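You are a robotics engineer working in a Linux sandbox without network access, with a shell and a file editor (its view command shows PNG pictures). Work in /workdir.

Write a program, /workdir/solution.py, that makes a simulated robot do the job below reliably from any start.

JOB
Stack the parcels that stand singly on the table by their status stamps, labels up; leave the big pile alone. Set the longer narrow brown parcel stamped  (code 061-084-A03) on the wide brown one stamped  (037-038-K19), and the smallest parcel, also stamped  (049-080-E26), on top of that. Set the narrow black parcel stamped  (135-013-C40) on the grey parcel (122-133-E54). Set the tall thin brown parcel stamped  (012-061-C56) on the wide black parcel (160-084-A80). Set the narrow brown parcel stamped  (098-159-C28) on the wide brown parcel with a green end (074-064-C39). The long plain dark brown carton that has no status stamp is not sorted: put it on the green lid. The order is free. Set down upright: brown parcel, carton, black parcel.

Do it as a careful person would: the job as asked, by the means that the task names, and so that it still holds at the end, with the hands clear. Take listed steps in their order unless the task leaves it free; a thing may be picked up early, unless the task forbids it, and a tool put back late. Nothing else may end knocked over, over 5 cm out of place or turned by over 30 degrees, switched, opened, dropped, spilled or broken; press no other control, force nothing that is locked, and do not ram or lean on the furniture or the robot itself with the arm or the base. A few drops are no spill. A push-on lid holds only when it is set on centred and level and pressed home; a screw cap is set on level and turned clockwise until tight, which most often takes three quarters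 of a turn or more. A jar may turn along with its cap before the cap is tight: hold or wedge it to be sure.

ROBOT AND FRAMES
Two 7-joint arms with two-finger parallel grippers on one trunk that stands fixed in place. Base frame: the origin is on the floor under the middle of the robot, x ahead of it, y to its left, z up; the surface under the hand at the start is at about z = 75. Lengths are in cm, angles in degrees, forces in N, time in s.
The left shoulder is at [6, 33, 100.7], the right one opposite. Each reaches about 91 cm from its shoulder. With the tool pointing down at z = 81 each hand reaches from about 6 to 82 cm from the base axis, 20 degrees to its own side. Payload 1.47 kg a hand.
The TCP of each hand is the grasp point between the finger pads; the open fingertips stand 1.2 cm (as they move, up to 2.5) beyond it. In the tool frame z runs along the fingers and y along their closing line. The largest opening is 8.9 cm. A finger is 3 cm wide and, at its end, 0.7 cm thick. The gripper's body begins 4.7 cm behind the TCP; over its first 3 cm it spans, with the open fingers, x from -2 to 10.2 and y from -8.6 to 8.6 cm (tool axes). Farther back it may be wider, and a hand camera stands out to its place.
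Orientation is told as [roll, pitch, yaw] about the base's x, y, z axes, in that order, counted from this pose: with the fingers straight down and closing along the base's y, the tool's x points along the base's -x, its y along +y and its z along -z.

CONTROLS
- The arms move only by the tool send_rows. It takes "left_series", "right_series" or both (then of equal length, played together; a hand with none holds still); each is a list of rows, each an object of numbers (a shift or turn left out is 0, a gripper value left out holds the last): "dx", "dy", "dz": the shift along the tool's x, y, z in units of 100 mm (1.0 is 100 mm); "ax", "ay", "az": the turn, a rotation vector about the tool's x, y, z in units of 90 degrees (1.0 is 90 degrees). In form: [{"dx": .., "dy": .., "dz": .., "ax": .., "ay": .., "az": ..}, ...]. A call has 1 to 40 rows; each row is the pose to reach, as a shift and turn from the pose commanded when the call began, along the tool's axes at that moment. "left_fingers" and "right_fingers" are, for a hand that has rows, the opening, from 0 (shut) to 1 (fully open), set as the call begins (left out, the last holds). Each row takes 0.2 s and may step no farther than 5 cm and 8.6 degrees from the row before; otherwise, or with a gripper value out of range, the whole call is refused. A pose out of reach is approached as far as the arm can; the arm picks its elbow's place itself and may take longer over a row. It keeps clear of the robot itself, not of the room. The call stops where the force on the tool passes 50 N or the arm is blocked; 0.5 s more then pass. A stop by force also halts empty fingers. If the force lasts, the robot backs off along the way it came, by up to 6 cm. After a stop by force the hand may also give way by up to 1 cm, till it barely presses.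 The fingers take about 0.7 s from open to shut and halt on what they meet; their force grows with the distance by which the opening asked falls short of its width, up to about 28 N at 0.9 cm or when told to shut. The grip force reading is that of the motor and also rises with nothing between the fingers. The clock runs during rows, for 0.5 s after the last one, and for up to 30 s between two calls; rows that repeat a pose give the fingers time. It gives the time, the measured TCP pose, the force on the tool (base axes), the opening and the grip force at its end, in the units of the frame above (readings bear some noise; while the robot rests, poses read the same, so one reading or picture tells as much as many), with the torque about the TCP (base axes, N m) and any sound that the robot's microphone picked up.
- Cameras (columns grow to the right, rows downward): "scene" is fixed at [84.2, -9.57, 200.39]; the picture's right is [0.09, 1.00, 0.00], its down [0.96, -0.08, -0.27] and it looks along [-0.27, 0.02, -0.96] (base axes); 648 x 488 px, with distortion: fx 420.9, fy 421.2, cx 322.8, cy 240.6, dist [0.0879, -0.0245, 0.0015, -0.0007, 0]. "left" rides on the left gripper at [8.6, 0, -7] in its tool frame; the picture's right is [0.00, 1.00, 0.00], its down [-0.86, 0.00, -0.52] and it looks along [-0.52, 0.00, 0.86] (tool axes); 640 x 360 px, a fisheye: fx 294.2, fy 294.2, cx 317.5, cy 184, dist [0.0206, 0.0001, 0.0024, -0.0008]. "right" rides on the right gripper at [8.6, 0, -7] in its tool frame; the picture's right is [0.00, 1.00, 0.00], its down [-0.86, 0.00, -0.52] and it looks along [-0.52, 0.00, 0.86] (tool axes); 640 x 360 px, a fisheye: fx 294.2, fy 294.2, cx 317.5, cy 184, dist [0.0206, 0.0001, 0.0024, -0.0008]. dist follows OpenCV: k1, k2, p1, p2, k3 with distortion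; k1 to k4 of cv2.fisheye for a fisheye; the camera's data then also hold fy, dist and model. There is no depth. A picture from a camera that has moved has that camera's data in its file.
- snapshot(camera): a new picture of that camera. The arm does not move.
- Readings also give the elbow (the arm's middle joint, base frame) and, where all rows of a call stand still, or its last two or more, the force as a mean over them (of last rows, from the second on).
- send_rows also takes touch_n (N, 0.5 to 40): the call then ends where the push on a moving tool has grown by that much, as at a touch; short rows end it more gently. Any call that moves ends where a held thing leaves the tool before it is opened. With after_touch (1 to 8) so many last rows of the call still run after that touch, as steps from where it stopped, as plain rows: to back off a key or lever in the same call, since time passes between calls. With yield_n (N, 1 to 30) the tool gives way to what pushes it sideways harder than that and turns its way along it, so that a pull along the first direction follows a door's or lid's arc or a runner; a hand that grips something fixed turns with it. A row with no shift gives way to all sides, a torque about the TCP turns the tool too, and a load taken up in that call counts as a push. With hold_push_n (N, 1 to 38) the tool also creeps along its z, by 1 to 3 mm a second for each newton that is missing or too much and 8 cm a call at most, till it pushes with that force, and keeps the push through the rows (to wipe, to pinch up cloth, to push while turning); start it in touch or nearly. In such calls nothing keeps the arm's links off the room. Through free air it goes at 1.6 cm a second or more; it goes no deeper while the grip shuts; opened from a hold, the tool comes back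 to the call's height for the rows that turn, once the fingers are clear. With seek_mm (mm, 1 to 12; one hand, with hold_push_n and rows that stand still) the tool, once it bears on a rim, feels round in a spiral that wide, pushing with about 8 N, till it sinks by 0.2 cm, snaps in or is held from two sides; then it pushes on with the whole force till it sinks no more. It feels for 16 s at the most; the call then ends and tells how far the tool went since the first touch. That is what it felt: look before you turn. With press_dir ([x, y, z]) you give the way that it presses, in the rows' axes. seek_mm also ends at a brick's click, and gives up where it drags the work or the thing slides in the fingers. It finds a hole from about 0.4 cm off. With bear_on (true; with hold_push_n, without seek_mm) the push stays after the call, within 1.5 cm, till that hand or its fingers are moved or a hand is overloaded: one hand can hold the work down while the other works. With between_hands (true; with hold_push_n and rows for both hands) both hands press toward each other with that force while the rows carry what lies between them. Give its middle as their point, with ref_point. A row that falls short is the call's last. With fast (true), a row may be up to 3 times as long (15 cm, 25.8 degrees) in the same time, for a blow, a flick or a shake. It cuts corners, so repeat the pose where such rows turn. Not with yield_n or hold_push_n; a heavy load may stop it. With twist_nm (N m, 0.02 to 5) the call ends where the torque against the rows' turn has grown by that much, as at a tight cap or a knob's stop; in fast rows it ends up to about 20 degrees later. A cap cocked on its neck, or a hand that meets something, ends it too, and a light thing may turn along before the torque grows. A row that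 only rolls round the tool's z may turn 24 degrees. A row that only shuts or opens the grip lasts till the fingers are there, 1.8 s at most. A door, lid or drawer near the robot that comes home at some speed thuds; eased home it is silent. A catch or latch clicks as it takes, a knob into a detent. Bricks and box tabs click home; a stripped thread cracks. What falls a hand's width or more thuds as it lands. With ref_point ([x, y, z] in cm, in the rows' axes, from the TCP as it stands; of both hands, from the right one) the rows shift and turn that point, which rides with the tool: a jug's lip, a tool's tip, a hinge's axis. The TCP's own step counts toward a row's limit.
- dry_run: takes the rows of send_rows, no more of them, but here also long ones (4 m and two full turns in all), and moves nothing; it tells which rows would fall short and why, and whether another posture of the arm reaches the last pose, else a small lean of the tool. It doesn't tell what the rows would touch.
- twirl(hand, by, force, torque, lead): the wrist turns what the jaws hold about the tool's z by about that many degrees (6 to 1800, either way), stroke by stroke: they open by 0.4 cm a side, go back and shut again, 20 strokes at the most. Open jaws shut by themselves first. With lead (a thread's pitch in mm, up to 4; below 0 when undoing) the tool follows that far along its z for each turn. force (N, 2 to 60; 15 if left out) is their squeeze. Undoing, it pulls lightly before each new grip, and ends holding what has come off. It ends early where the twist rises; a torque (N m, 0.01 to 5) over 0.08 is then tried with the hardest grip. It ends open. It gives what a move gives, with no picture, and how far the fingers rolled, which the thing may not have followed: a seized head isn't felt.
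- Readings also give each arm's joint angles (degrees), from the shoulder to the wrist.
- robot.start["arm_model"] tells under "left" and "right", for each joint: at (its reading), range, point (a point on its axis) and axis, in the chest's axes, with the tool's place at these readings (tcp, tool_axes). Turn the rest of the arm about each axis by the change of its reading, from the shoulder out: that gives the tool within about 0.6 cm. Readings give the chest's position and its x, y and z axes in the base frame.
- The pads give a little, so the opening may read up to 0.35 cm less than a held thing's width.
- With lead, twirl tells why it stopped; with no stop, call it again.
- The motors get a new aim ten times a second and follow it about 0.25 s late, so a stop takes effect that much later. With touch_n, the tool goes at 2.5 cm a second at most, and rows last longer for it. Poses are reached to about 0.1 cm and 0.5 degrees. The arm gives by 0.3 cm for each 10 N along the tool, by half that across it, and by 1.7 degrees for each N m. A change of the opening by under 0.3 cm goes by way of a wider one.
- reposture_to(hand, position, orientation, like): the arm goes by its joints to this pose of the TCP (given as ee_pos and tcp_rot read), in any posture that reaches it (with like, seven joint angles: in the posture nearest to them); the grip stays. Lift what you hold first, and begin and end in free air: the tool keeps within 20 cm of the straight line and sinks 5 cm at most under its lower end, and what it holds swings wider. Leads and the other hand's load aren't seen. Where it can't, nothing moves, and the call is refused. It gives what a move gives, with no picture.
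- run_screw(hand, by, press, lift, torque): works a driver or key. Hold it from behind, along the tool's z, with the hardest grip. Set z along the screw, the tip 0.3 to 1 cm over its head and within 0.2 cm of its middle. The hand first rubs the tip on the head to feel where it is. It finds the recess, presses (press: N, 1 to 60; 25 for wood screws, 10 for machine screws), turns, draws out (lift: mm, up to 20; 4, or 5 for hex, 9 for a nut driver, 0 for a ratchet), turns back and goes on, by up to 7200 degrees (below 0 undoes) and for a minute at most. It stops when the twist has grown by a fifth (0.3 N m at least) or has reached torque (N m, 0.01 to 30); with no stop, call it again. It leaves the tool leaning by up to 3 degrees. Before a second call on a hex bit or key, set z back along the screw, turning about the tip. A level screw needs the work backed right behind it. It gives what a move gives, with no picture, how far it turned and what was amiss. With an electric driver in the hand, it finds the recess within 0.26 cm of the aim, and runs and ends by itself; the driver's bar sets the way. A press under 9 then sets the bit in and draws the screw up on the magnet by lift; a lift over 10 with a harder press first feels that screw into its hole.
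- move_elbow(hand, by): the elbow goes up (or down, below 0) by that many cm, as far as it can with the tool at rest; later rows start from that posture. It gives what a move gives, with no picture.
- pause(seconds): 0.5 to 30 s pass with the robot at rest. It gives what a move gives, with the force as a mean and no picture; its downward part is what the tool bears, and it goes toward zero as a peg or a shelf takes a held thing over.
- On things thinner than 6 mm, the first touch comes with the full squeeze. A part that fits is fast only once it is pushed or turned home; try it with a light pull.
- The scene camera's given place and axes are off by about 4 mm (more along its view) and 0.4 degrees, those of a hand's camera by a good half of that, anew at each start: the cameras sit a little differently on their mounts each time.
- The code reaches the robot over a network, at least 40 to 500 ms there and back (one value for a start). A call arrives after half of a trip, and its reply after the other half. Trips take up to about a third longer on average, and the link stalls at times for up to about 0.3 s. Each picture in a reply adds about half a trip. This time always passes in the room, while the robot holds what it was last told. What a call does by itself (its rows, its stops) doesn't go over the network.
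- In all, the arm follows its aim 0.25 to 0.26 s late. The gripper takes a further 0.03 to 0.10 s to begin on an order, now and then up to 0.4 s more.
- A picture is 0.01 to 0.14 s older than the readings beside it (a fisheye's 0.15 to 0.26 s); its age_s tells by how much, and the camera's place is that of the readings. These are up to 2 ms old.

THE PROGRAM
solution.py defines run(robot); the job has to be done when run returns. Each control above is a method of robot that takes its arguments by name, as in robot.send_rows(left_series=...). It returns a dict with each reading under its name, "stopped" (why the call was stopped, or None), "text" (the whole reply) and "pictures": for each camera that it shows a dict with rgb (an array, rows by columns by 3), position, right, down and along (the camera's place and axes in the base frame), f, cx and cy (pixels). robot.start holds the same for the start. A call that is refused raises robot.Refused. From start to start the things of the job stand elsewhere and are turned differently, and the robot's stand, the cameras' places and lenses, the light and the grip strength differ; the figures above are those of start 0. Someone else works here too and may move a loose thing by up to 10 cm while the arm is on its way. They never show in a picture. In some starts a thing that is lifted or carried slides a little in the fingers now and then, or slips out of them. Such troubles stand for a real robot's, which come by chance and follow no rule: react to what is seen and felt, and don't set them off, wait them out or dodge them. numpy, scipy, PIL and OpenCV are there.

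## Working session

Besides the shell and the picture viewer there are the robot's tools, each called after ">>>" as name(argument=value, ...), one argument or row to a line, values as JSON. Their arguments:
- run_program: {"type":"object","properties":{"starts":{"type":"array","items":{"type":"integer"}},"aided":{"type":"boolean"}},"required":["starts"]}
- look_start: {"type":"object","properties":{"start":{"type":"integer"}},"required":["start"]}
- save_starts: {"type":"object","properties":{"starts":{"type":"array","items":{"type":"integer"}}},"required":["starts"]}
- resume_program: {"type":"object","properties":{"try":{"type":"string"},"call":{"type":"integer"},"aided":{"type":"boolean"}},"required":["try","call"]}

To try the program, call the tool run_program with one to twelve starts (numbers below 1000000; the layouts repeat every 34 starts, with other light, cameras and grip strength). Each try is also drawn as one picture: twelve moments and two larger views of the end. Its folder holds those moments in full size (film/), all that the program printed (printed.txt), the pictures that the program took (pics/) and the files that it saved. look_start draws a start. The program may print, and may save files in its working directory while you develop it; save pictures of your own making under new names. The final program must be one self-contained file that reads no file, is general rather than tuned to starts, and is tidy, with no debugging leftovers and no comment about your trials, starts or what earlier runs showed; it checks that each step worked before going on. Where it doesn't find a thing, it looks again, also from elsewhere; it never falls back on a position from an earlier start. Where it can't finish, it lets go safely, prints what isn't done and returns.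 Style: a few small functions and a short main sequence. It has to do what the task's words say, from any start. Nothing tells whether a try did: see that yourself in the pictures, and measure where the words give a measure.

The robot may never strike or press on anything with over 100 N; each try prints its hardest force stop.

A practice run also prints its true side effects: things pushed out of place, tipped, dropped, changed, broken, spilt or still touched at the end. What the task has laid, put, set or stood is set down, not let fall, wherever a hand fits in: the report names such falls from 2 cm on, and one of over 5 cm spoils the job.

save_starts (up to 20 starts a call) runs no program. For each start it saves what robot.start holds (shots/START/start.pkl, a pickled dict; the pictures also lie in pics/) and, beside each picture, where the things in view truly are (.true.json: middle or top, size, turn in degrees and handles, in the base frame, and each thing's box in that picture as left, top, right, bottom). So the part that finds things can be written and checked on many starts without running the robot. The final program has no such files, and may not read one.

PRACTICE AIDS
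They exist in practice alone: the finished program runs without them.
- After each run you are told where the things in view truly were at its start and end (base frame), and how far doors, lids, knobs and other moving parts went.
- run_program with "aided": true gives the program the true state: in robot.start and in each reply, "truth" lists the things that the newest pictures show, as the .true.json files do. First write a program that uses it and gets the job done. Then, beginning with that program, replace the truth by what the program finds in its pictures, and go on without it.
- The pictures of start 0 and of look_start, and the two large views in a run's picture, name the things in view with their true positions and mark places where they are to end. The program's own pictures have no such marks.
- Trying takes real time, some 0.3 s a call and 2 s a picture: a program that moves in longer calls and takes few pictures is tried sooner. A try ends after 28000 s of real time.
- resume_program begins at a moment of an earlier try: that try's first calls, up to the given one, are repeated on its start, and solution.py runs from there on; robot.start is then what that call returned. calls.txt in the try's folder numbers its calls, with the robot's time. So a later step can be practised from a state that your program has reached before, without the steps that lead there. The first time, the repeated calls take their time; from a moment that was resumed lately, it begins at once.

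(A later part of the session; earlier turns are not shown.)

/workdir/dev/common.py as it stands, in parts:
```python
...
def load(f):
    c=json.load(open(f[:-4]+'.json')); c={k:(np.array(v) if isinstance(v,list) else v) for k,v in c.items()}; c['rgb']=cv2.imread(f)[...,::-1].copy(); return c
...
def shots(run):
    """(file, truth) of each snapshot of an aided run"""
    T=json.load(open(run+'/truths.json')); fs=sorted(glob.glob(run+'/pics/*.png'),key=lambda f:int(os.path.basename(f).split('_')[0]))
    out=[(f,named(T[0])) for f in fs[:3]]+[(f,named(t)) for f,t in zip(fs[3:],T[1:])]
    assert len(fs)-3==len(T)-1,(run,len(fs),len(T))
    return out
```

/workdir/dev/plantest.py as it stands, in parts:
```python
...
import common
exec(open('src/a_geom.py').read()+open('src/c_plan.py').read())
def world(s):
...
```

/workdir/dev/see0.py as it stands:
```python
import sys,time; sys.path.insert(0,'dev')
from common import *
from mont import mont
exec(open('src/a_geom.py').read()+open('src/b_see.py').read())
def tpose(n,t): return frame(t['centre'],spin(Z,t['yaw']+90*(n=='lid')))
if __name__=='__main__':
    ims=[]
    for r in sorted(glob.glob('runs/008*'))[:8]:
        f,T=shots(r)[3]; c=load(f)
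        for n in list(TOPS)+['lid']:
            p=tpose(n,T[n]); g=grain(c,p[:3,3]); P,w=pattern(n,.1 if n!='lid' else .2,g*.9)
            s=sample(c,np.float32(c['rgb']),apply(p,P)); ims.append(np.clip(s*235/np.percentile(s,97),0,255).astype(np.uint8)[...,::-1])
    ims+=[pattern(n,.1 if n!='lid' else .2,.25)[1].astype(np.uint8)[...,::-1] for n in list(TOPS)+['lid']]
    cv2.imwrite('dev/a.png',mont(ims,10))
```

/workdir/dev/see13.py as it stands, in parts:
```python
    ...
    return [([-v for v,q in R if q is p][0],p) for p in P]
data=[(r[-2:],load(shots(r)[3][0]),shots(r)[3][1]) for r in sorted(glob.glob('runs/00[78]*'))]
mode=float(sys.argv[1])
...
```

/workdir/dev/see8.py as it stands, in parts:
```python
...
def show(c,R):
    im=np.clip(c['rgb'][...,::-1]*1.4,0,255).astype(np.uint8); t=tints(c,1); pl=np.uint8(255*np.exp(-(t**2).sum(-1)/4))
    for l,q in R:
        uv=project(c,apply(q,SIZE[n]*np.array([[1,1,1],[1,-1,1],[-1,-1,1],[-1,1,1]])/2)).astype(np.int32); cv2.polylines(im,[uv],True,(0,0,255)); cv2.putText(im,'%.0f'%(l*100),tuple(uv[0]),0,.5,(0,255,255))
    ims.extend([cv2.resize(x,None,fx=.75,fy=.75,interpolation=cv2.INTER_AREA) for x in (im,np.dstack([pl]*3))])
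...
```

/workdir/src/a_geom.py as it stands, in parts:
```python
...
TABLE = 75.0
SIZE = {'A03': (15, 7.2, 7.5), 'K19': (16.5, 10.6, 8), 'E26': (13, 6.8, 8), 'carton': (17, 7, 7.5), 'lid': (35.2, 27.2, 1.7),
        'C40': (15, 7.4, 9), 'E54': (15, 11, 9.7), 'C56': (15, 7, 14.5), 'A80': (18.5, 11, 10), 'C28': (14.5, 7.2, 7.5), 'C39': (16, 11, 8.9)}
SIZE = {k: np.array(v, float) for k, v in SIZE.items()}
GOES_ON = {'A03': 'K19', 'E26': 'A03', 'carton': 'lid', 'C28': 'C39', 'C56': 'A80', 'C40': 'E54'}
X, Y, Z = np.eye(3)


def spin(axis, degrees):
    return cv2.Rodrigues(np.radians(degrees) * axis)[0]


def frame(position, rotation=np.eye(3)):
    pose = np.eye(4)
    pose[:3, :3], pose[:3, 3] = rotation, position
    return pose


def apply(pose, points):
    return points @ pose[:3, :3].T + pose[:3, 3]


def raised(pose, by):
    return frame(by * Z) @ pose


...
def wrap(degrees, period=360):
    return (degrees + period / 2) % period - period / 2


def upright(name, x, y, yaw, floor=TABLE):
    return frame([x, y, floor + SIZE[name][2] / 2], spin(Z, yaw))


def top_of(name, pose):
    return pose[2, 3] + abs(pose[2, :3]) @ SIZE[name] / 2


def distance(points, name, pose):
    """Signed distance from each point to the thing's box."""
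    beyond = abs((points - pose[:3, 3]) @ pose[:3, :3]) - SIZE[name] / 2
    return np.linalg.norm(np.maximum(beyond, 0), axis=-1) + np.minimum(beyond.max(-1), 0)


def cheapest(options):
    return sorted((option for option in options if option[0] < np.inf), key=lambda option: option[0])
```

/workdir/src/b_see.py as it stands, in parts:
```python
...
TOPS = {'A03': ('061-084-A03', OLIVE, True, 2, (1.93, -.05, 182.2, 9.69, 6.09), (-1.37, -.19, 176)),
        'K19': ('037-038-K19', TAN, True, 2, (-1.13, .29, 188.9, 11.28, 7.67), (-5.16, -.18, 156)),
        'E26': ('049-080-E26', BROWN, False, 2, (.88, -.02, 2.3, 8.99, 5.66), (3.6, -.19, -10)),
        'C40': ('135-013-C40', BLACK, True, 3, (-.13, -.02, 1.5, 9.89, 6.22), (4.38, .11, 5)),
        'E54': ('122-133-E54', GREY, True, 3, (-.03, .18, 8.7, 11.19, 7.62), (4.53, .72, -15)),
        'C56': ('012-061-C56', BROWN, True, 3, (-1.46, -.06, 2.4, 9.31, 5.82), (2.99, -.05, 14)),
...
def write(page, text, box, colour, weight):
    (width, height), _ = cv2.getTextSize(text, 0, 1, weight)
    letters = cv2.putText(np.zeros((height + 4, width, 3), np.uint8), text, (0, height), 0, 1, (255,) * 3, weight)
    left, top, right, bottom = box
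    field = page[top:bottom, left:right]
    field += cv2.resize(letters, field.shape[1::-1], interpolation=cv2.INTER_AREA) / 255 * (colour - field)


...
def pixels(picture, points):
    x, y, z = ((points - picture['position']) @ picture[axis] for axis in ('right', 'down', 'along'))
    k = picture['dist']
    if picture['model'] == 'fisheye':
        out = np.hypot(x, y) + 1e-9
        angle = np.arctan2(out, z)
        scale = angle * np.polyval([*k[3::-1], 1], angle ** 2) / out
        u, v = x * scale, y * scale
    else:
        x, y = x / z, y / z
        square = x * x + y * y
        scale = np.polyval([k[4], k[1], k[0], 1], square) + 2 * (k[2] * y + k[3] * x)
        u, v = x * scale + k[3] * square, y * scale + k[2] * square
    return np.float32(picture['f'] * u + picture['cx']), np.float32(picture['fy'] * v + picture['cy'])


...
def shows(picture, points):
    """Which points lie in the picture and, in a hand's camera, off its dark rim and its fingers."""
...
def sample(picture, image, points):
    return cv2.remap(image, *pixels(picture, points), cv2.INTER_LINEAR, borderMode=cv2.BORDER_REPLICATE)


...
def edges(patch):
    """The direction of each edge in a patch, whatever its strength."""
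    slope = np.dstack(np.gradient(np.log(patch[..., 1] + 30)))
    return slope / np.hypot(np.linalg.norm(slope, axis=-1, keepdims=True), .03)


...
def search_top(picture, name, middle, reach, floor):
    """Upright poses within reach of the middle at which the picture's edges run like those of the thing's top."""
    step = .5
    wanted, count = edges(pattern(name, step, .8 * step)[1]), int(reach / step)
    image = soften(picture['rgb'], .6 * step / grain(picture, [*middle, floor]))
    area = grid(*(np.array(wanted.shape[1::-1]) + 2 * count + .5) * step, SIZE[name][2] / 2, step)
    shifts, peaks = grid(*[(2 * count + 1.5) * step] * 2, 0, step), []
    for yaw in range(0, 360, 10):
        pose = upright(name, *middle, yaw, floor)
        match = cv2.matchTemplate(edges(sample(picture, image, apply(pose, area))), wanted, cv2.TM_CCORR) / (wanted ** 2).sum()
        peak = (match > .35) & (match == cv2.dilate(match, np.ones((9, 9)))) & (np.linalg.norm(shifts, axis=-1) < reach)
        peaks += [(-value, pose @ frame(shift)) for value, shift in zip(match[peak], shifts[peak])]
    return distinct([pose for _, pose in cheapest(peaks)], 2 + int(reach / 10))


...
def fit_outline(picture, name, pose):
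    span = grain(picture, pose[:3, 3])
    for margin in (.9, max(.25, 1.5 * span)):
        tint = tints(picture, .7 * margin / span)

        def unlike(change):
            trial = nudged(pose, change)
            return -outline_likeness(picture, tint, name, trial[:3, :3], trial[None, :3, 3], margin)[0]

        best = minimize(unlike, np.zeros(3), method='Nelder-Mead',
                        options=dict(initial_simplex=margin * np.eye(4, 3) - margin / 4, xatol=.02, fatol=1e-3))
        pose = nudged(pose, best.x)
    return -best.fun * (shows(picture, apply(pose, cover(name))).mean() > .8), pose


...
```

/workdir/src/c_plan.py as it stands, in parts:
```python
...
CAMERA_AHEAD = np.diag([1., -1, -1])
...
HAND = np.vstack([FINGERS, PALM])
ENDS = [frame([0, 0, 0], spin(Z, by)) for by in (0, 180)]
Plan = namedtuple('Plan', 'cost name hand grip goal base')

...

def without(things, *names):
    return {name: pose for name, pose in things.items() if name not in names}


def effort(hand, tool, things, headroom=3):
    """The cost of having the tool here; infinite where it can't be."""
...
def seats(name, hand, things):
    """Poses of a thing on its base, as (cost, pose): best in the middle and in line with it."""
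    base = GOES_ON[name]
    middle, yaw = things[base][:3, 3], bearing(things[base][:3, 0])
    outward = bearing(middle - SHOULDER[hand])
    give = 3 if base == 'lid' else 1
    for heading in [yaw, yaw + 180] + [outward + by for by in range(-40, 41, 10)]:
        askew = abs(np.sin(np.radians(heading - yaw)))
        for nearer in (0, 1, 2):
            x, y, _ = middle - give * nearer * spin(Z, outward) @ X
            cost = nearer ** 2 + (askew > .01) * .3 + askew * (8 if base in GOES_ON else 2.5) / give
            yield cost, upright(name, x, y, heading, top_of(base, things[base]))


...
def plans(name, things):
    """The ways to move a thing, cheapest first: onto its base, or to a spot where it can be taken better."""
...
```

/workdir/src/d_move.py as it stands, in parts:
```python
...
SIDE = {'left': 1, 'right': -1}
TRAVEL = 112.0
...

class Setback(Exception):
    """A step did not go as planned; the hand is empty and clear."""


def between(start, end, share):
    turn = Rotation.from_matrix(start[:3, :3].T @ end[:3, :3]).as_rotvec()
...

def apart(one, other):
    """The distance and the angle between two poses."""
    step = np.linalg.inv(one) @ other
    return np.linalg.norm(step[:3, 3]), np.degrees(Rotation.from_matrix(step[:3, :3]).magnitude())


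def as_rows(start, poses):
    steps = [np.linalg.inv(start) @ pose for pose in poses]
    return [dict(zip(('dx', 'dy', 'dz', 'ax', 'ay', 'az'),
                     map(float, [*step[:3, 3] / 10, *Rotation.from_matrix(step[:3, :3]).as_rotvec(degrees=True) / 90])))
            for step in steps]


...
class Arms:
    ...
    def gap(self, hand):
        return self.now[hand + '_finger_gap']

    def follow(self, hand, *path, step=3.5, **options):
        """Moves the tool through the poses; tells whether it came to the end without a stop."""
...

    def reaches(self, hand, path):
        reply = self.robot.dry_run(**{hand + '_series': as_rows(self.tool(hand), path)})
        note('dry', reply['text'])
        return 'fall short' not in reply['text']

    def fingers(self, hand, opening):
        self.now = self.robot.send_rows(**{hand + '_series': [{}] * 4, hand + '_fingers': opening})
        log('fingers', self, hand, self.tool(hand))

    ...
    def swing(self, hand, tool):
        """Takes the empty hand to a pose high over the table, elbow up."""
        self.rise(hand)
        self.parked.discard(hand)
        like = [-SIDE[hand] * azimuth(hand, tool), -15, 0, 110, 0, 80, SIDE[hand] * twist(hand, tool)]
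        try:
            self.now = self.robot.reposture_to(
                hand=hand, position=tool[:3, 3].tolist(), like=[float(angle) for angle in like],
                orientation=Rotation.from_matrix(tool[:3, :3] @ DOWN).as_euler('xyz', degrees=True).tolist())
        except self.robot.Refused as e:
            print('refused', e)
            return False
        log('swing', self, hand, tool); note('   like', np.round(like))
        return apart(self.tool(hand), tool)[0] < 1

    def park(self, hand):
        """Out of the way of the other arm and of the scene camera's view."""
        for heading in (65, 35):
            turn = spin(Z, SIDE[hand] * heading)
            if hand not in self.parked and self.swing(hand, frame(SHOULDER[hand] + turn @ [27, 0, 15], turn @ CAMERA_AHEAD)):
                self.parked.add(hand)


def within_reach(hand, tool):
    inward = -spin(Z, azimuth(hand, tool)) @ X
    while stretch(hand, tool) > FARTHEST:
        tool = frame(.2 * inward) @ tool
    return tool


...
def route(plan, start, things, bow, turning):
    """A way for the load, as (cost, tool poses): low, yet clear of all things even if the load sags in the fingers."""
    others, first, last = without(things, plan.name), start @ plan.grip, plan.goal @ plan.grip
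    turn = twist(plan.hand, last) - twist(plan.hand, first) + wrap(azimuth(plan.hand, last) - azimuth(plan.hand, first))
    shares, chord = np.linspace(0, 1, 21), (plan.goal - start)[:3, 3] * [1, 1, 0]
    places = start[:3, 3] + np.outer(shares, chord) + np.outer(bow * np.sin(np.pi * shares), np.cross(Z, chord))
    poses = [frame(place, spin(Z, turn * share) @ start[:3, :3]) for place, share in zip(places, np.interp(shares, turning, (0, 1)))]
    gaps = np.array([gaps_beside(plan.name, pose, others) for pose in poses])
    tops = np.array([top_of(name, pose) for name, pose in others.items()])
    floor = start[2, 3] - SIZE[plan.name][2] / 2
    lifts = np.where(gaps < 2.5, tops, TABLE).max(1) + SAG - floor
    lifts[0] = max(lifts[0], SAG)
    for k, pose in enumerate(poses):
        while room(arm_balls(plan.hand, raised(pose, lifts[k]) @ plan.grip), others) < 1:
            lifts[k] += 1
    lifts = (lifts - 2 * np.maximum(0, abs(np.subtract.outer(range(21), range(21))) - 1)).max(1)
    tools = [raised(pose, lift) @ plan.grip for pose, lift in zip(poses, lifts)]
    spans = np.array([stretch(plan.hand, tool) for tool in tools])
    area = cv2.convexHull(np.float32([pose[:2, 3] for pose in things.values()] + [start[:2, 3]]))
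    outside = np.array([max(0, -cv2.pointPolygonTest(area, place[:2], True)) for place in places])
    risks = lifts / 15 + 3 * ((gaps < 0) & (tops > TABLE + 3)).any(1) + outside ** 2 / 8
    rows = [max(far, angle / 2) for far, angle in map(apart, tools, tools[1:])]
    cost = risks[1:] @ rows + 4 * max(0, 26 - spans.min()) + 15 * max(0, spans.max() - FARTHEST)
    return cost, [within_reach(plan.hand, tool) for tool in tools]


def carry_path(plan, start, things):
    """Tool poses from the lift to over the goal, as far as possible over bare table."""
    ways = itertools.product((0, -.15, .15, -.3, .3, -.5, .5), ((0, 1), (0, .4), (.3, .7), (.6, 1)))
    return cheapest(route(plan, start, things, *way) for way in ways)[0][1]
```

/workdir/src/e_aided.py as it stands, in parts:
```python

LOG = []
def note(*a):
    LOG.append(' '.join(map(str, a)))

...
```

```bash
cd /workdir; cp -r src src_aided; python - <<'EOF'
import re
s=open('src/a_geom.py').read()
s=s.replace('''def top_of(name, pose):
    return pose[2, 3] + abs(pose[2, :3]) @ SIZE[name] / 2
''','''def top_of(name, pose):
    return pose[2, 3] + SIZE[name][2] / 2


def floor_of(name, pose):
    return pose[2, 3] - SIZE[name][2] / 2


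def apart(one, other):
    """The distance and the angle between two poses."""
    step = np.linalg.inv(one) @ other
    return np.linalg.norm(step[:3, 3]), np.degrees(np.arccos(np.clip((np.trace(step) - 2) / 2, -1, 1)))


def shifted(one, other):
    """About how far a parcel's ends move between two poses."""
    far, angle = apart(one, other)
    return np.hypot(far, angle / 8)
''')
s=s.replace('''def cheapest(options):''','''def rests_on(name, pose, base, base_pose, share):
    """Whether a thing stands on the base, with its middle within that share of the base's top."""
    offset = (pose - base_pose)[:3, 3] @ base_pose[:3, :2]
    return abs(floor_of(name, pose) - top_of(base, base_pose)) < .5 and all(abs(offset) < share * SIZE[base][:2] / 2)


def without(things, *names):
    return {name: pose for name, pose in things.items() if name not in names}


def cheapest(options):''')
open('src/a_geom.py','w').write(s)

s=open('src/b_see.py').read()
s=s.replace(".mean() > .8), pose",".mean() > .65), pose")
s=s.replace("""        match = cv2.matchTemplate(edges(sample(picture, image, apply(pose, area))), wanted, cv2.TM_CCORR) / (wanted ** 2).sum()
""","""        points = apply(pose, area)
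        seen = edges(sample(picture, image, points)) * shows(picture, points)[..., None]
        match = cv2.matchTemplate(seen, wanted, cv2.TM_CCORR) / (wanted ** 2).sum()
""")
open('src/b_see.py','w').write(s)

s=open('src/c_plan.py').read()
s=s.replace('''def without(things, *names):
    return {name: pose for name, pose in things.items() if name not in names}


''','')
s=s.replace('''            cost = nearer ** 2 + (askew > .01) * .3 + askew * (8 if base in GOES_ON else 2.5) / give
            yield cost, upright(name, x, y, heading, top_of(base, things[base]))
''','''            seat = upright(name, x, y, heading, top_of(base, things[base]))
            if rests_on(name, seat, base, things[base], .4):
                yield nearer ** 2 + (askew > .01) * .3 + askew * (8 if base in GOES_ON else 2.5) / give, seat
''')
open('src/c_plan.py','w').write(s)

s=open('src/d_move.py').read()
s=s[:s.index('\n\nLOG = []')]
s=re.sub(r"\n *(log|note|print)\(.*","",s)
s=s.replace("Refused as e:","Refused:")
a=s.index('def apart'); b=s.index('def as_rows'); s=s[:a]+s[b:]
s=s.replace("start[2, 3] - SIZE[plan.name][2] / 2","floor_of(plan.name, start)")
open('src/d_move.py','w').write(s)
EOF
rm src/e_aided.py
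cat > src/b_table.py <<'EOF'


def faces(picture, name, pose):
    """Whether the camera looks down steeply enough on the thing's top to tell its place."""
    top = pose[:3, 3] + SIZE[name] * Z / 2
    return shows(picture, top) and (picture['position'] - top)[2] > .35 * np.linalg.norm(picture['position'] - top)


def places(picture, things):
    """Where to search for a lost thing, as (middle, reach, floor): on all the table in view and on the other things."""
    far = (TABLE - picture['position'][2]) / picture['along'][2]
    return ([((picture['position'] + far * picture['along'])[:2], min(far, 70), TABLE)]
            + [(pose[:2, 3], SIZE[name][0] / 2, top_of(name, pose)) for name, pose in things.items() if faces(picture, name, pose)])


def sightings(picture, name, things):
    """Where the picture shows a thing, as (likeness, pose); a new place has to match better than the last one."""
    fit, search, enough = (fit_outline, search_outline, .62) if name == 'carton' else (fit_top, search_top, .75)
    last = things.get(name)
    if last is None:
        found, areas = [], places(picture, things)
    elif faces(picture, name, last):
        found = [fit(picture, name, last)]
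        areas = [(last[:2, 3], 13, floor_of(name, last))] * int(found[0][0] < .8)
    else:
        return
    for likeness, pose in found + [fit(picture, name, pose) for area in areas for pose in search(picture, name, *area)]:
        if last is not None and name not in TOPS and pose[:3, 0] @ last[:3, 0] < 0:
            pose = pose @ ENDS[1]
        if likeness > enough - .15 * (last is not None and shifted(pose, last) < 3):
            yield likeness, pose


def plausible(name, pose, things):
    """Whether a thing could stand so: on something, and not within another thing."""
    others = without(things, name).items()
    carried = floor_of(name, pose) < TABLE + .5 or any(rests_on(name, pose, *other, 1.15) for other in others)
    return carried and all(distance(pose[:3, 3], *other) > 2.5 for other in others)


class Table:
    """Where the things stand and with what doubt in cm, as far as the pictures have shown."""

    def __init__(self, robot):
        self.robot, self.things, self.doubts, self.scene_offset = robot, {}, {}, np.zeros(3)

    def stacked(self, name, base, share):
        return {name, base} <= set(self.things) and rests_on(name, self.things[name], base, self.things[base], share)

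    def done(self, name):
        return name not in GOES_ON or self.stacked(name, GOES_ON[name], .6) and self.done(GOES_ON[name])

    def uncovered(self):
        return {name for name in SIZE if not any(self.stacked(other, name, 1.15) for other in self.things)}

    def put(self, name, pose, doubt):
        self.things[name], self.doubts[name] = pose, doubt

    def update(self, picture, names):
        """Takes in what the picture shows of these things, best matches first; gives the names of those seen."""
        seen = set()
        for _, name, pose in cheapest((-likeness, name, pose) for name in names for likeness, pose in sightings(picture, name, self.things)):
            if name not in seen and plausible(name, pose, self.things):
                seen.add(name)
                doubt = .2 + np.linalg.norm(pose[:3, 3] - picture['position']) / 100
                if name not in self.things or doubt < self.doubts[name] + .2 or shifted(pose, self.things[name]) > 1.5 * doubt:
                    self.put(name, pose, doubt)
        return seen

    def look(self, camera, names):
        picture = self.robot.snapshot(camera=camera)['pictures'][camera]
        return self.update(dict(picture, position=picture['position'] + self.scene_offset * (camera == 'scene')), names)

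    def align(self, pictures):
        """Refines the places by the hands' pictures, and so learns how far the scene camera is off."""
        rough = dict(self.things)
        seen = set().union(*(self.update(picture, rough) for picture in pictures))
        if seen:
            self.scene_offset = np.median([(self.things[name] - rough[name])[:3, 3] for name in seen], 0)
EOF
python - <<'EOF'
s=open('/workdir/src/c_plan.py').read()
e="ENDS = [frame([0, 0, 0], spin(Z, by)) for by in (0, 180)]\n"
open('/workdir/src/c_plan.py','w').write(s.replace(e,''))
s=open('/workdir/src/a_geom.py').read()
open('/workdir/src/a_geom.py','w').write(s.replace("X, Y, Z = np.eye(3)\n","X, Y, Z = np.eye(3)\nENDS = np.eye(4), np.diag([-1., -1, 1, 1])\n"))
EOF
cat > dev/tab1.py <<'EOF'
from see0 import *
exec(open('src/b_table.py').read())
cv2.setNumThreads(1)
np.set_printoptions(precision=1,suppress=True,linewidth=170)
def errs(tb,T):
    o=[]
    for n in SIZE:
        if n not in tb.things: o.append(n+' LOST'); continue
        p=tpose(n,T[n]); q=tb.things[n]
        if n not in TOPS and p[:3,0]@q[:3,0]<0: q=q@ENDS[1]
        a,b=apart(p,q); o.append('%.1f/%.0f%s'%(a,b,'s' if tb.doubts[n]>1.3 else ' '))
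    return ' '.join(o)
if __name__=='__main__':
  for r in sorted(glob.glob('runs/00[78]*'))[int(sys.argv[1])::2]:
    S=shots(r); c=load(S[3][0]); T=S[3][1]; tb=Table(None); t0=time.time()
    tb.update(c,SIZE); t1=time.time(); a=errs(tb,T)
    tb.align([load(f) for f,_ in S[:3] if 'scene' not in f]); t2=time.time(); b=errs(tb,T)
    c['position']=c['position']+tb.scene_offset
    t=Table(None); t.things=dict(tb.things); t.doubts={n:9 for n in SIZE}; t.update(c,SIZE)
    print(r[-2:],'%.0fs %.0fs %.1fs'%(t1-t0,t2-t1,time.time()-t2),tb.scene_offset[:2],'\n   hand ',b,'\n   scene',errs(t,T).replace('s',' '),flush=True)
EOF
export OMP_NUM_THREADS=1; (python dev/tab1.py 0 > /tmp/o0 2>&1 & python dev/tab1.py 1 > /tmp/o1 2>&1; wait); cat /tmp/o0 /tmp/o1
```

```text
t1 22s 1s 0.9s [-0.  -0.8] 
   hand  0.1/0  0.2/0  0.1/0  0.5/0  0.8/1  0.1/0  0.3/0  0.2/0  0.3/0  0.2/1  0.4/0  
   scene 0.3/0  0.3/0  0.1/1  0.4/1  0.6/1  0.1/1  0.5/1  0.1/0  0.3/1  0.4/0  0.4/0 
13 21s 2s 1.0s [-0.8  0.4] 
   hand  0.2/0  0.1/0  0.4/1  0.2/2  0.7/1  0.1/0  0.3/1  0.3/0  0.3/0  0.4/0  0.2/0  
   scene 0.2/0  0.0/0  0.3/0  0.1/1  0.1/0  0.2/0  0.2/0  0.3/0  0.1/0  0.3/1  0.4/0 
t3 20s 1s 1.1s [-0.5  1. ] 
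   hand  0.3/0  0.6/0  0.2/0  0.2/1  1.3/1  0.1/1  0.7/0s 0.2/0  0.3/0  0.5/1  0.5/0  
   scene 0.3/0  0.5/0  0.3/0  0.2/2  0.6/0  0.2/1  0.5/0  0.3/0  0.3/0  0.7/1  0.5/0 
t6 21s 2s 1.2s [-0.1  0.1] 
   hand  0.1/0  0.5/1  0.3/0  0.7/3  0.8/0  0.3/0  0.2/0  0.2/0  0.2/0  0.3/1  0.2/0  
   scene 0.3/0  0.5/1  0.2/0  0.5/2  0.6/0  0.4/0  0.4/0  0.2/0  0.3/1  0.3/1  0.2/0 
34 20s 2s 0.9s [-0.4 -0.4] 
   hand  0.4/0  0.2/0  0.4/0  0.4/2  0.7/0  0.4/0  0.6/0  0.4/1  0.4/0  0.4/0  0.2/1  
   scene 0.4/0  0.4/0  0.2/0  0.5/0  0.5/0  0.2/0  0.4/0  0.2/0  0.5/0  0.4/0  0.3/1 
36 18s 2s 1.8s [0.8 0.6] 
   hand  0.3/0  0.3/0  0.2/0  0.5/1  0.2/0  0.2/1  0.3/0  0.1/0  0.2/0  0.1/0  0.4/0  
   scene 0.1/0  0.4/0  0.2/1  0.2/1  0.3/0  0.2/1  0.2/0  0.1/0  0.1/0  0.2/0  0.5/0 
38 21s 1s 1.0s [ 0.7 -0.1] 
   hand  0.3/0  1.1/0  0.8/0  0.5/1  0.8/0  0.4/1  0.2/0  0.4/1  0.5/0  0.2/0  0.3/0  
   scene 0.3/0  0.2/0  0.5/0  0.8/1  0.1/0  0.4/1  0.3/0  0.3/0  0.4/0  0.4/1  0.5/0 
40 21s 2s 1.2s [-0.2  0.6] 
   hand  0.3/0  0.6/1  0.3/0  0.2/1  0.8/0  0.2/0  0.1/0  0.2/0  0.2/0  0.6/1  0.4/0  
   scene 0.3/0  0.3/1  0.3/0  0.3/1  0.5/0  0.3/0  0.2/0  0.2/0  0.2/0  0.4/1  0.4/1 
42 21s 2s 0.8s [-0.6 -0.6] 
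   hand  0.1/0  0.4/0  0.5/0  0.5/0  0.3/0  0.1/1  0.3/1  0.2/0  0.1/0  0.8/0  0.4/0  
   scene 0.1/0  0.3/0  0.2/0  0.2/0  0.4/0  0.0/0  0.1/1  0.1/0  0.1/0  0.3/0  0.4/1 
44 23s 2s 1.2s [ 0.1 -1.2] 
   hand  0.3/0  0.6/1  0.1/1  0.2/1  1.0/0  0.2/0  0.3/0  0.2/1  0.6/0  0.5/1  0.6/0  
   scene 0.3/1  0.1/1  0.4/0  0.6/1  0.5/0  0.5/0  0.4/1  0.4/2  0.3/0  0.7/1  0.3/1 
11 20s 1s 1.0s [-0.1  0.4] 
   hand  0.2/0  0.6/0  0.2/1  0.1/1  1.0/1  0.3/0  0.3/0  0.2/0  0.6/0  0.4/0  0.4/0  
   scene 0.3/0  0.4/0  0.3/0  0.3/2  0.3/0  0.3/0  0.2/0  0.2/1  0.4/0  0.3/0  0.2/0 
t2 22s 3s 1.2s [-0.2 -1. ] 
   hand  0.1/0  0.3/1  0.7/1s 0.1/0  0.5/1  0.2/0  0.2/0  0.1/0  2.8/179  0.2/0  0.5/0  
   scene 0.1/1  0.2/1  0.3/1  0.5/3  0.2/0  0.4/1  0.3/0  0.4/1  0.1/0  0.3/1  0.1/1 
t5 19s 2s 1.7s [ 0.2 -0.7] 
   hand  0.6/0  0.6/0  0.2/0  0.3/3  1.4/1  0.4/0  0.7/0  0.6/0  0.2/0  0.4/0  0.5/1  
   scene 0.3/0  0.2/0  0.5/0  0.3/1  0.5/0  0.3/0  0.3/0  0.4/1  0.5/0  0.5/0  0.4/1 
t9 20s 2s 1.1s [ 1.5 -0.4] 
   hand  0.4/0  0.9/0  0.6/0  0.6/0  1.2/0s 0.1/1  0.3/1  0.3/0  0.7/0  1.0/0  0.6/0  
   scene 0.3/0  0.5/0  0.3/1  0.1/1  0.5/0  0.1/0  0.2/1  0.2/0  0.6/0  0.5/0  0.6/0 
35 19s 1s 1.0s [0.2 0.6] 
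   hand  0.5/0  0.2/0  0.4/0  0.8/0  0.4/1  0.6/0  0.6/0  0.4/1  0.2/0  0.5/1  0.1/0  
   scene 0.1/0  0.2/0  0.1/0  0.3/0  0.5/0  0.1/0  0.4/1  0.1/1  0.1/0  0.2/0  0.3/1 
37 21s 1s 5.1s [0.3 0.6] 
   hand  0.2/1  0.5/0  0.5/0  carton LOST 0.8/1  0.3/0  0.6/0s 0.3/0  0.2/0  0.2/1  0.3/0  
   scene 0.2/0  0.1/0  0.4/0  carton LOST 0.1/0  0.4/0  0.1/0  0.3/0  0.1/0  0.6/1  0.3/1 
39 21s 2s 1.2s [ 0.2 -1.3] 
   hand  0.2/0  0.2/0  0.6/0  0.7/2  0.7/1  0.3/1  0.2/0  0.4/0  0.4/0  0.7/0  0.3/1  
   scene 0.2/0  0.2/0  0.4/0  0.2/0  0.3/0  0.4/1  0.3/0  0.4/1  0.4/0  0.5/0  0.3/1 
41 22s 2s 1.2s [0.3 0. ] 
   hand  0.6/0  0.5/0  0.5/0  0.2/0  0.9/0  0.4/0  0.4/0  0.5/0  0.5/0  0.8/1  0.9/0s 
   scene 0.5/0  0.6/1  0.5/0  0.3/3  0.5/0  0.4/0  0.4/1  0.5/0  0.6/0  0.7/1  0.7/0 
43 20s 1s 4.7s [-0.6 -0.3] 
   hand  0.4/0  0.5/0  0.4/0  carton LOST 0.3/1  0.3/1  0.3/1  0.3/0  0.3/0  0.1/0  0.2/0  
   scene 0.2/0  0.2/0  0.1/0  carton LOST 0.2/0  0.2/1  0.2/1  0.2/0  0.2/1  0.3/1  0.3/0 
45 22s 1s 4.7s [-1.1 -0.2] 
   hand  0.1/0  0.2/0  0.1/0  carton LOST 0.3/0  0.1/0  0.2/0  0.1/1  0.9/0  0.4/0  0.9/0  
   scene 0.1/0  0.3/1  0.1/0  carton LOST 0.4/0  0.1/0  0.3/0  0.1/1  0.1/0  0.3/1  0.1/1 Traceback (most recent call last):
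  File "<stdin>", line 61, in <module>
ValueError: substring not found
```

```bash
cd /workdir; python - <<'EOF'
import re
s=open('src/d_move.py').read()
s=re.sub(r"\n *(log|note|print)\(.*","",s)
s=s.replace("Refused as e:","Refused:")
a=s.index('def apart'); b=s.index('def as_rows'); s=s[:a]+s[b:]
s=s.replace("start[2, 3] - SIZE[plan.name][2] / 2","floor_of(plan.name, start)")
s=s.replace('''class Setback(Exception):
    """A step did not go as planned; the hand is empty and clear."""


''','')
s=s.replace('''    def reaches(self, hand, path):
        reply = self.robot.dry_run(**{hand + '_series': as_rows(self.tool(hand), path)})
        return 'fall short' not in reply['text']
''','''    def reaches(self, hand, path):
        return 'fall short' not in self.robot.dry_run(**{hand + '_series': as_rows(self.tool(hand), path)})['text']

    def holds(self, hand, name):
        return -1.2 < self.gap(hand) - SIZE[name][1] < .7
''')
s=s.replace('''                self.parked.add(hand)
''','''                self.parked.add(hand)

    def hover(self, hand, tool):
        """Parks the other arm and takes this hand high over a pose."""
        self.park('left' if hand == 'right' else 'right')
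        return self.swing(hand, within_reach(hand, raised(tool, TRAVEL - tool[2, 3])))
''')
open('src/d_move.py','w').write(s)

s=open('src/b_table.py').read()
s=s[:s.index('class Table')]+'''class Table:
    """Where the things stand, as far as the pictures have shown."""

    def __init__(self, robot):
        self.robot, self.things, self.scene_offset = robot, {}, np.zeros(3)

    def stacked(self, name, base, share):
        return {name, base} <= set(self.things) and rests_on(name, self.things[name], base, self.things[base], share)

    def done(self, name):
        return name not in GOES_ON or self.stacked(name, GOES_ON[name], .6) and self.done(GOES_ON[name])

    def uncovered(self):
        return {name for name in self.things if not any(self.stacked(other, name, 1.15) for other in self.things)}

    def lost(self):
        return set(SIZE) - set(self.things)

    def look(self, camera, names):
        """Takes a picture and notes where it shows these things, best matches first; gives the names of those seen."""
        picture, seen = dict(self.robot.snapshot(camera=camera)['pictures'][camera]), set()
        picture['position'] = picture['position'] + self.scene_offset * (camera == 'scene')
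        for _, name, pose in cheapest((-likeness, name, pose) for name in names for likeness, pose in sightings(picture, name, self.things)):
            if name not in seen and plausible(name, pose, self.things):
                self.things[name] = pose
                seen.add(name)
        return seen

    def unchanged(self, camera, names):
        before = dict(self.things)
        return all(shifted(self.things[name], before[name]) < 2 for name in self.look(camera, names))

    def align(self, pictures):
        """Learns how far the scene camera is off from what the hands' cameras show."""
        errors = [(pose - self.things[name])[:3, 3] for picture in pictures for name in self.things
                  for _, pose in sightings(picture, name, self.things)]
        if errors:
            self.scene_offset = np.median(errors, 0)
'''
open('src/b_table.py','w').write(s)
EOF
cat > src/e_job.py <<'EOF'


ATTEMPTS = 6


class Setback(Exception):
    """A step did not go as planned; the hand carries nothing."""


def require(condition, trouble):
    if not condition:
        raise Setback(trouble)


def survey(arms, table):
    """Finds every uncovered thing anew: from above with the arms parked, then from the hands' cameras."""
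    for hand in SIDE:
        arms.park(hand)
    expected = table.uncovered()
    table.things = without(table.things, *expected - table.look('scene', expected))
    if table.lost():
        table.look('scene', table.lost())
    for hand, x in itertools.product(('right', 'left'), (35, 65)):
        if table.lost() and arms.hover(hand, frame([x, 25 * SIDE[hand], TRAVEL], spin(Y, -30) @ CAMERA_AHEAD)):
            table.look(hand, table.lost())


def next_plan(table, tried):
    """A plan for the first thing that is free to be moved, shunning grips that were tried before."""
    for name, base in GOES_ON.items():
        free = name in table.uncovered() and (base in table.uncovered() or table.stacked(name, base, 1.15))
        if free and table.done(base) and not table.done(name) and len(tried[name]) < ATTEMPTS:
            start = table.things[name]
            options = cheapest((plan.cost + 2 * sum(shifted(start @ plan.grip, tool) < 2 for tool in tried[name]), plan)
                               for plan in plans(name, table.things))
            if options:
                tried[name].append(start @ options[0][1].grip)
                return options[0][1]


def take(arms, table, plan):
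    """Comes down on the thing, looking twice on the way, and grips it."""
    hand, name, start = plan.hand, plan.name, table.things[plan.name]
    require(arms.hover(hand, start @ plan.grip), 'the hand did not get over it')
    for height in (11, grip_depth(plan) + 3.5):
        require(arms.follow(hand, raised(table.things[name] @ plan.grip, height)), 'the hand was stopped over it')
        require(table.look(hand, [name]) and shifted(table.things[name], start) < 2, 'it is not where it was')
    tool = table.things[name] @ plan.grip
    arms.follow(hand, tool, step=.5, touch_n=6)
    require(apart(arms.tool(hand), tool)[0] < 1.2, 'the fingers met something')
    arms.fingers(hand, 0)
    require(arms.holds(hand, name), 'the fingers did not shut on it')


def lower(arms, hand, tool):
    """Lowers the load gently until it stands; tells whether it met anything."""
    arms.follow(hand, raised(tool, -2.5), step=.2, touch_n=4)
    return bool(arms.now['stopped'])


def carry(arms, table, plan):
    """Takes the gripped thing to its goal and stands it there; if that fails, back to where it was."""
    hand, name = plan.hand, plan.name
    require(table.unchanged('scene', table.uncovered() - {name}), 'something has been moved')
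    origin, goal = arms.tool(hand), plan.goal @ plan.grip
    path = carry_path(plan, table.things.pop(name), dict(table.things))
    require(arms.reaches(hand, path + [goal]), 'the way is out of reach')
    halt = max(1, sum(apart(tool, path[-1])[0] > 20 for tool in path))
    if (arms.follow(hand, path[0], step=2) and arms.follow(hand, *path[:halt], step=2.5)
            and table.unchanged('scene', {plan.base} & set(table.things))
            and arms.follow(hand, *path[halt:], step=2.5) and lower(arms, hand, goal)):
        require(arms.holds(hand, name), 'it slipped')
        table.things[name] = plan.goal
        return
    require(arms.holds(hand, name), 'it slipped')
    come = np.argmin([apart(tool, arms.tool(hand))[0] for tool in path])
    arms.follow(hand, *path[come::-1], step=2.5)
    lower(arms, hand, origin)
    raise Setback('it had to be put back')


def run(robot):
    arms, table, tried = Arms(robot), Table(robot), {name: [] for name in GOES_ON}
    for hand in SIDE:
        arms.park(hand)
    table.look('scene', SIZE)
    table.align([robot.start['pictures'][hand] for hand in SIDE])
    survey(arms, table)
    while plan := next_plan(table, tried):
        try:
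            take(arms, table, plan)
            carry(arms, table, plan)
        except Setback as trouble:
            print(f'{plan.name}: {trouble}')
        arms.let_go(plan.hand)
        survey(arms, table)
    for name, base in GOES_ON.items():
        print(f'{name} on {base}:', 'done' if table.done(name) else 'NOT DONE')
EOF
sed -n 1,200p src/d_move.py | sed -n '28,100p'
```

```text
    return [between(path[int(k)], path[min(int(k) + 1, len(path) - 1)], k % 1) for k in places]


class Arms:
    def __init__(self, robot):
        self.robot, self.now, self.parked = robot, robot.start, set()

    def tool(self, hand):
        turn = Rotation.from_euler('xyz', self.now[hand + '_tcp_rot'], degrees=True).as_matrix()
        return frame(self.now[hand + '_ee_pos'], turn @ DOWN)

    def gap(self, hand):
        return self.now[hand + '_finger_gap']

    def follow(self, hand, *path, step=3.5, **options):
        """Moves the tool through the poses; tells whether it came to the end without a stop."""
        poses = paced([self.tool(hand), *path], step)
        self.parked.discard(hand)
        for part in np.array_split(np.array(poses), (len(poses) + 39) // 40):
            self.now = self.robot.send_rows(**{hand + '_series': as_rows(self.tool(hand), part)}, **options)
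            if self.now['stopped']:
                return False
        return apart(self.tool(hand), path[-1])[0] < 1

    def reaches(self, hand, path):
        return 'fall short' not in self.robot.dry_run(**{hand + '_series': as_rows(self.tool(hand), path)})['text']

    def holds(self, hand, name):
        return -1.2 < self.gap(hand) - SIZE[name][1] < .7

    def fingers(self, hand, opening):
        self.now = self.robot.send_rows(**{hand + '_series': [{}] * 4, hand + '_fingers': opening})

    def rise(self, hand):
        """Up to the travelling height, drawing in where the arm is too stretched for that."""
        tool = self.tool(hand)
        if tool[2, 3] < TRAVEL - 1:
            self.follow(hand, *[within_reach(hand, raised(tool, by)) for by in np.linspace(0, TRAVEL - tool[2, 3], 8)[1:]])

    def swing(self, hand, tool):
        """Takes the empty hand to a pose high over the table, elbow up."""
        self.rise(hand)
        self.parked.discard(hand)
        like = [-SIDE[hand] * azimuth(hand, tool), -15, 0, 110, 0, 80, SIDE[hand] * twist(hand, tool)]
        try:
            self.now = self.robot.reposture_to(
                hand=hand, position=tool[:3, 3].tolist(), like=[float(angle) for angle in like],
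                orientation=Rotation.from_matrix(tool[:3, :3] @ DOWN).as_euler('xyz', degrees=True).tolist())
        except self.robot.Refused:
            return False
        return apart(self.tool(hand), tool)[0] < 1

    def park(self, hand):
        """Out of the way of the other arm and of the scene camera's view."""
        for heading in (65, 35):
            turn = spin(Z, SIDE[hand] * heading)
            if hand not in self.parked and self.swing(hand, frame(SHOULDER[hand] + turn @ [27, 0, 15], turn @ CAMERA_AHEAD)):
                self.parked.add(hand)

    def hover(self, hand, tool):
        """Parks the other arm and takes this hand high over a pose."""
        self.park('left' if hand == 'right' else 'right')
        return self.swing(hand, within_reach(hand, raised(tool, TRAVEL - tool[2, 3])))


def within_reach(hand, tool):
    inward = -spin(Z, azimuth(hand, tool)) @ X
    while stretch(hand, tool) > FARTHEST:
        tool = frame(.2 * inward) @ tool
    return tool


def gaps_beside(name, pose, things):
```

```bash
cd /workdir; python - <<'EOF'
s=open('src/d_move.py').read()
s=s.replace('''    def rise(self, hand):''','''    def let_go(self, hand):
        if self.gap(hand) < 8.5:
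            self.fingers(hand, 1)

    def rise(self, hand):''')
s=s.replace("""            self.follow(hand, *[within_reach(hand, raised(tool, by)) for by in np.linspace(0, TRAVEL - tool[2, 3], 8)[1:]])""","""            self.follow(hand, *[within_reach(hand, raised(tool, by)) for by in np.linspace(0, TRAVEL - tool[2, 3], 8)[1:]], step=2.5)""")
open('src/d_move.py','w').write(s)
s=open('src/e_job.py').read()
s=s.replace("for height in (11, grip_depth(plan) + 3.5):","for height in (11, SIZE[name][2] / 2 - plan.grip[2, 3] + 3.5):")
open('src/e_job.py','w').write(s)
EOF
cat > dev/wrap.py <<'EOF'


# ---- development logging (not part of the final program) ----
import json as _json, time as _time, traceback as _tb
LOG, SHOTS, TRUE, STATE = [], [], {}, {}
def note(*a): LOG.append(' '.join(map(str, a)))
def _true(truth):
    out = {}
    for t in truth or []:
        for name, size in SIZE.items():
            if np.allclose(sorted(size[:2]) + [size[2]], sorted(t['size'][:2]) + [t['size'][2]], atol=.06):
                out[name] = (frame(t['centre'], spin(Z, t['yaw'] + 90 * (name == 'lid'))), t['tilt'])
    return out
class _Robot:
    def __init__(s, r): s.r = r
    def __getattr__(s, k): return getattr(s.r, k)
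    def snapshot(s, camera):
        reply = s.r.snapshot(camera=camera); SHOTS.append(reply.get('truth')); TRUE.clear(); TRUE.update(_true(reply.get('truth'))); return reply
    def dry_run(s, **k):
        reply = s.r.dry_run(**k)
        if 'every row' not in reply['text']: note('DRY', reply['text'])
        return reply
def _log(tag, arms, hand, want):
    r = arms.now
    note('%s t%.0f %s' % (tag, r['time'], hand[0]), r[hand + '_ee_pos'], 'err %.2f %.1f' % apart(arms.tool(hand), want), 'F', r[hand + '_wrist_force'],
         'gap', r[hand + '_finger_gap'], 'q', np.round(r[hand + '_joint angles']).astype(int).tolist(), r['stopped'] or '', [l for l in r['text'].split('\n') if 'sound' in l or 'hear' in l])
_follow, _swing, _fingers, _look, _sightings, _next, _run = Arms.follow, Arms.swing, Arms.fingers, Table.look, sightings, next_plan, run
def _f(s, hand, *path, **k):
    ok = _follow(s, hand, *path, **k); _log('follow', s, hand, path[-1]); return ok
def _s(s, hand, tool):
    ok = _swing(s, hand, tool); _log('swing' if ok else 'SWINGFAIL', s, hand, tool); return ok
def _g(s, hand, o):
    _fingers(s, hand, o); _log('fingers', s, hand, s.tool(hand))
def sightings(picture, name, things):
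    out = list(_sightings(picture, name, things)); STATE[name] = out; return out
def _l(s, camera, names):
    names = sorted(names); before = dict(s.things); t0 = _time.process_time(); seen = _look(s, camera, names); out = []
    for n in names:
        if n not in seen:
            out.append(n + ':--'); continue
        p = s.things[n]; txt = '%s:%.0f' % (n, 100 * [l for l, q in STATE[n] if q is p][0])
        if n in before and shifted(p, before[n]) > 1.5: txt += '(MOVED %.1f)' % shifted(p, before[n])
        if n in TRUE:
            q, tilt = TRUE[n]; e = min(shifted(p, q @ end) for end in (ENDS if n not in TOPS else ENDS[:1]))
            txt += '/%.1f' % e + '!ERR' * bool(e > 1.3) + ('(TILT %d)' % tilt) * (tilt > 1)
        out.append(txt)
    note('  look', camera, '%.1fs' % (_time.process_time() - t0), *out)
    return seen
def next_plan(table, tried):
    plan = _next(table, tried)
    if plan: note('PLAN', plan.name, plan.base, plan.hand, 'cost %.1f lean %.0f' % (plan.cost, np.degrees(np.arcsin(plan.grip[2, 0]))), np.round(plan.grip[:3, 3], 1), 'from', np.round(table.things[plan.name][:3, 3], 1), 'to', np.round(plan.goal[:3, 3], 1))
    return plan
Arms.follow, Arms.swing, Arms.fingers, Table.look = _f, _s, _g, _l
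import builtins as _b
def print(*a):
    note('PRINT', *a)
    if not str(a[-1]) == 'done': _b.print(*a)
def run(robot):
    SHOTS.append(robot.start.get('truth'))
    try: _run(_Robot(robot))
    except Exception: note(_tb.format_exc()); raise
    finally:
        open('log.txt', 'w').write('\n'.join(LOG)); _json.dump(SHOTS, open('truths.json', 'w'))
EOF
cat > dev/build.sh <<'EOF'
cd /workdir; cat src/a_geom.py src/b_see.py src/b_table.py src/c_plan.py src/d_move.py src/e_job.py > solution.py
if [ "$1" = dev ]; then cat dev/wrap.py >> solution.py; fi
python -c "import solution" && wc -l solution.py; rm -rf __pycache__
EOF
bash dev/build.sh dev
```

```text
877 solution.py
```

>>> run_program(
  starts=[46,47],
  aided=true,
)

```text
start 46: the program ran to its end; ended at 358 s after 161 calls; force stops 0; side effects: none; picture: runs/009_start46/film.png
truly, at the start (base frame, cm): parcel middle [48.9, 0.0, 78.7], turned 20.0 degrees; parcel middle [79.8, 14.0, 79.0], turned -124.0 degrees; parcel middle [33.9, 22.3, 79.0], turned -104.0 degrees; small carton middle [33.4, -40.0, 78.7], turned 90.0 degrees; storage bin lid middle [84.4, -28.0, 75.8], turned -46.0 degrees; parcel middle [30.9, -17.3, 79.5], turned -94.0 degrees; parcel middle [48.9, -28.6, 79.8], turned 130.0 degrees; parcel middle [30.4, 7.9, 82.2], turned -15.0 degrees; parcel middle [50.8, 16.0, 80.0], turned 0.0 degrees; parcel middle [27.8, 40.0, 78.7], turned 0.0 degrees; parcel middle [56.3, 32.2, 79.4], turned -113.0 degrees
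truly, at the end (base frame, cm): parcel middle [79.6, 13.9, 86.7], turned 5.0 degrees; parcel middle [79.8, 14.0, 79.0], turned -124.0 degrees; parcel middle [64.2, -3.5, 79.0], turned -32.0 degrees; small carton middle [83.6, -28.3, 80.4], turned 44.0 degrees; storage bin lid middle [84.4, -28.0, 75.8], turned -46.0 degrees; parcel middle [48.2, -28.2, 89.2], turned 129.0 degrees; parcel middle [48.9, -28.6, 79.8], turned 130.0 degrees; parcel middle [50.7, 15.9, 92.2], turned -1.0 degrees; parcel middle [50.8, 16.0, 80.0], turned 0.0 degrees; parcel middle [27.8, 40.0, 78.7], turned 0.0 degrees; parcel middle [56.3, 32.2, 79.4], turned -113.0 degrees
E26: it slipped
E26: it slipped
E26: it is not where it was
E26: it is not where it was
E26: it is not where it was
E26: it is not where it was
C56: it slipped
C40: it is not where it was
E26 on A03: NOT DONE
C28 on C39: NOT DONE

start 47: the program ran to its end; ended at 424 s after 199 calls; force stops 0; side effects: none; picture: runs/009_start47/film.png
truly, at the start (base frame, cm): parcel middle [58.0, -13.4, 78.7], turned 72.0 degrees; parcel middle [89.7, 3.4, 79.0], turned 11.0 degrees; parcel middle [41.7, 18.0, 79.0], turned -51.0 degrees; small carton middle [33.0, -39.8, 78.7], turned -176.0 degrees; storage bin lid middle [88.9, -32.9, 75.8], turned 90.0 degrees; parcel middle [37.0, -15.6, 79.5], turned 0.0 degrees; parcel middle [57.2, -37.9, 79.8], turned -113.0 degrees; parcel middle [39.7, 0.9, 82.2], turned 32.0 degrees; parcel middle [66.5, 7.5, 80.0], turned 18.0 degrees; parcel middle [37.0, 31.4, 78.7], turned 0.0 degrees; parcel middle [64.3, 26.7, 79.4], turned 32.0 degrees
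truly, at the end (base frame, cm): parcel middle [89.6, 3.0, 86.7], turned -10.0 degrees; parcel middle [89.7, 3.4, 79.0], turned 11.0 degrees; parcel middle [89.6, 3.2, 94.5], turned -10.0 degrees; small carton middle [88.9, -32.8, 80.4], turned -180.0 degrees; storage bin lid middle [88.9, -32.9, 75.8], turned 90.0 degrees; parcel middle [57.3, -37.7, 89.2], turned 66.0 degrees; parcel middle [57.2, -37.9, 79.8], turned -113.0 degrees; parcel middle [66.7, 7.6, 92.2], turned 17.0 degrees; parcel middle [66.5, 7.5, 80.0], turned 18.0 degrees; parcel middle [64.4, 26.8, 87.6], turned 31.0 degrees; parcel middle [64.3, 26.7, 79.4], turned 32.0 degrees
E26: it slipped
carton: it is not where it was
```

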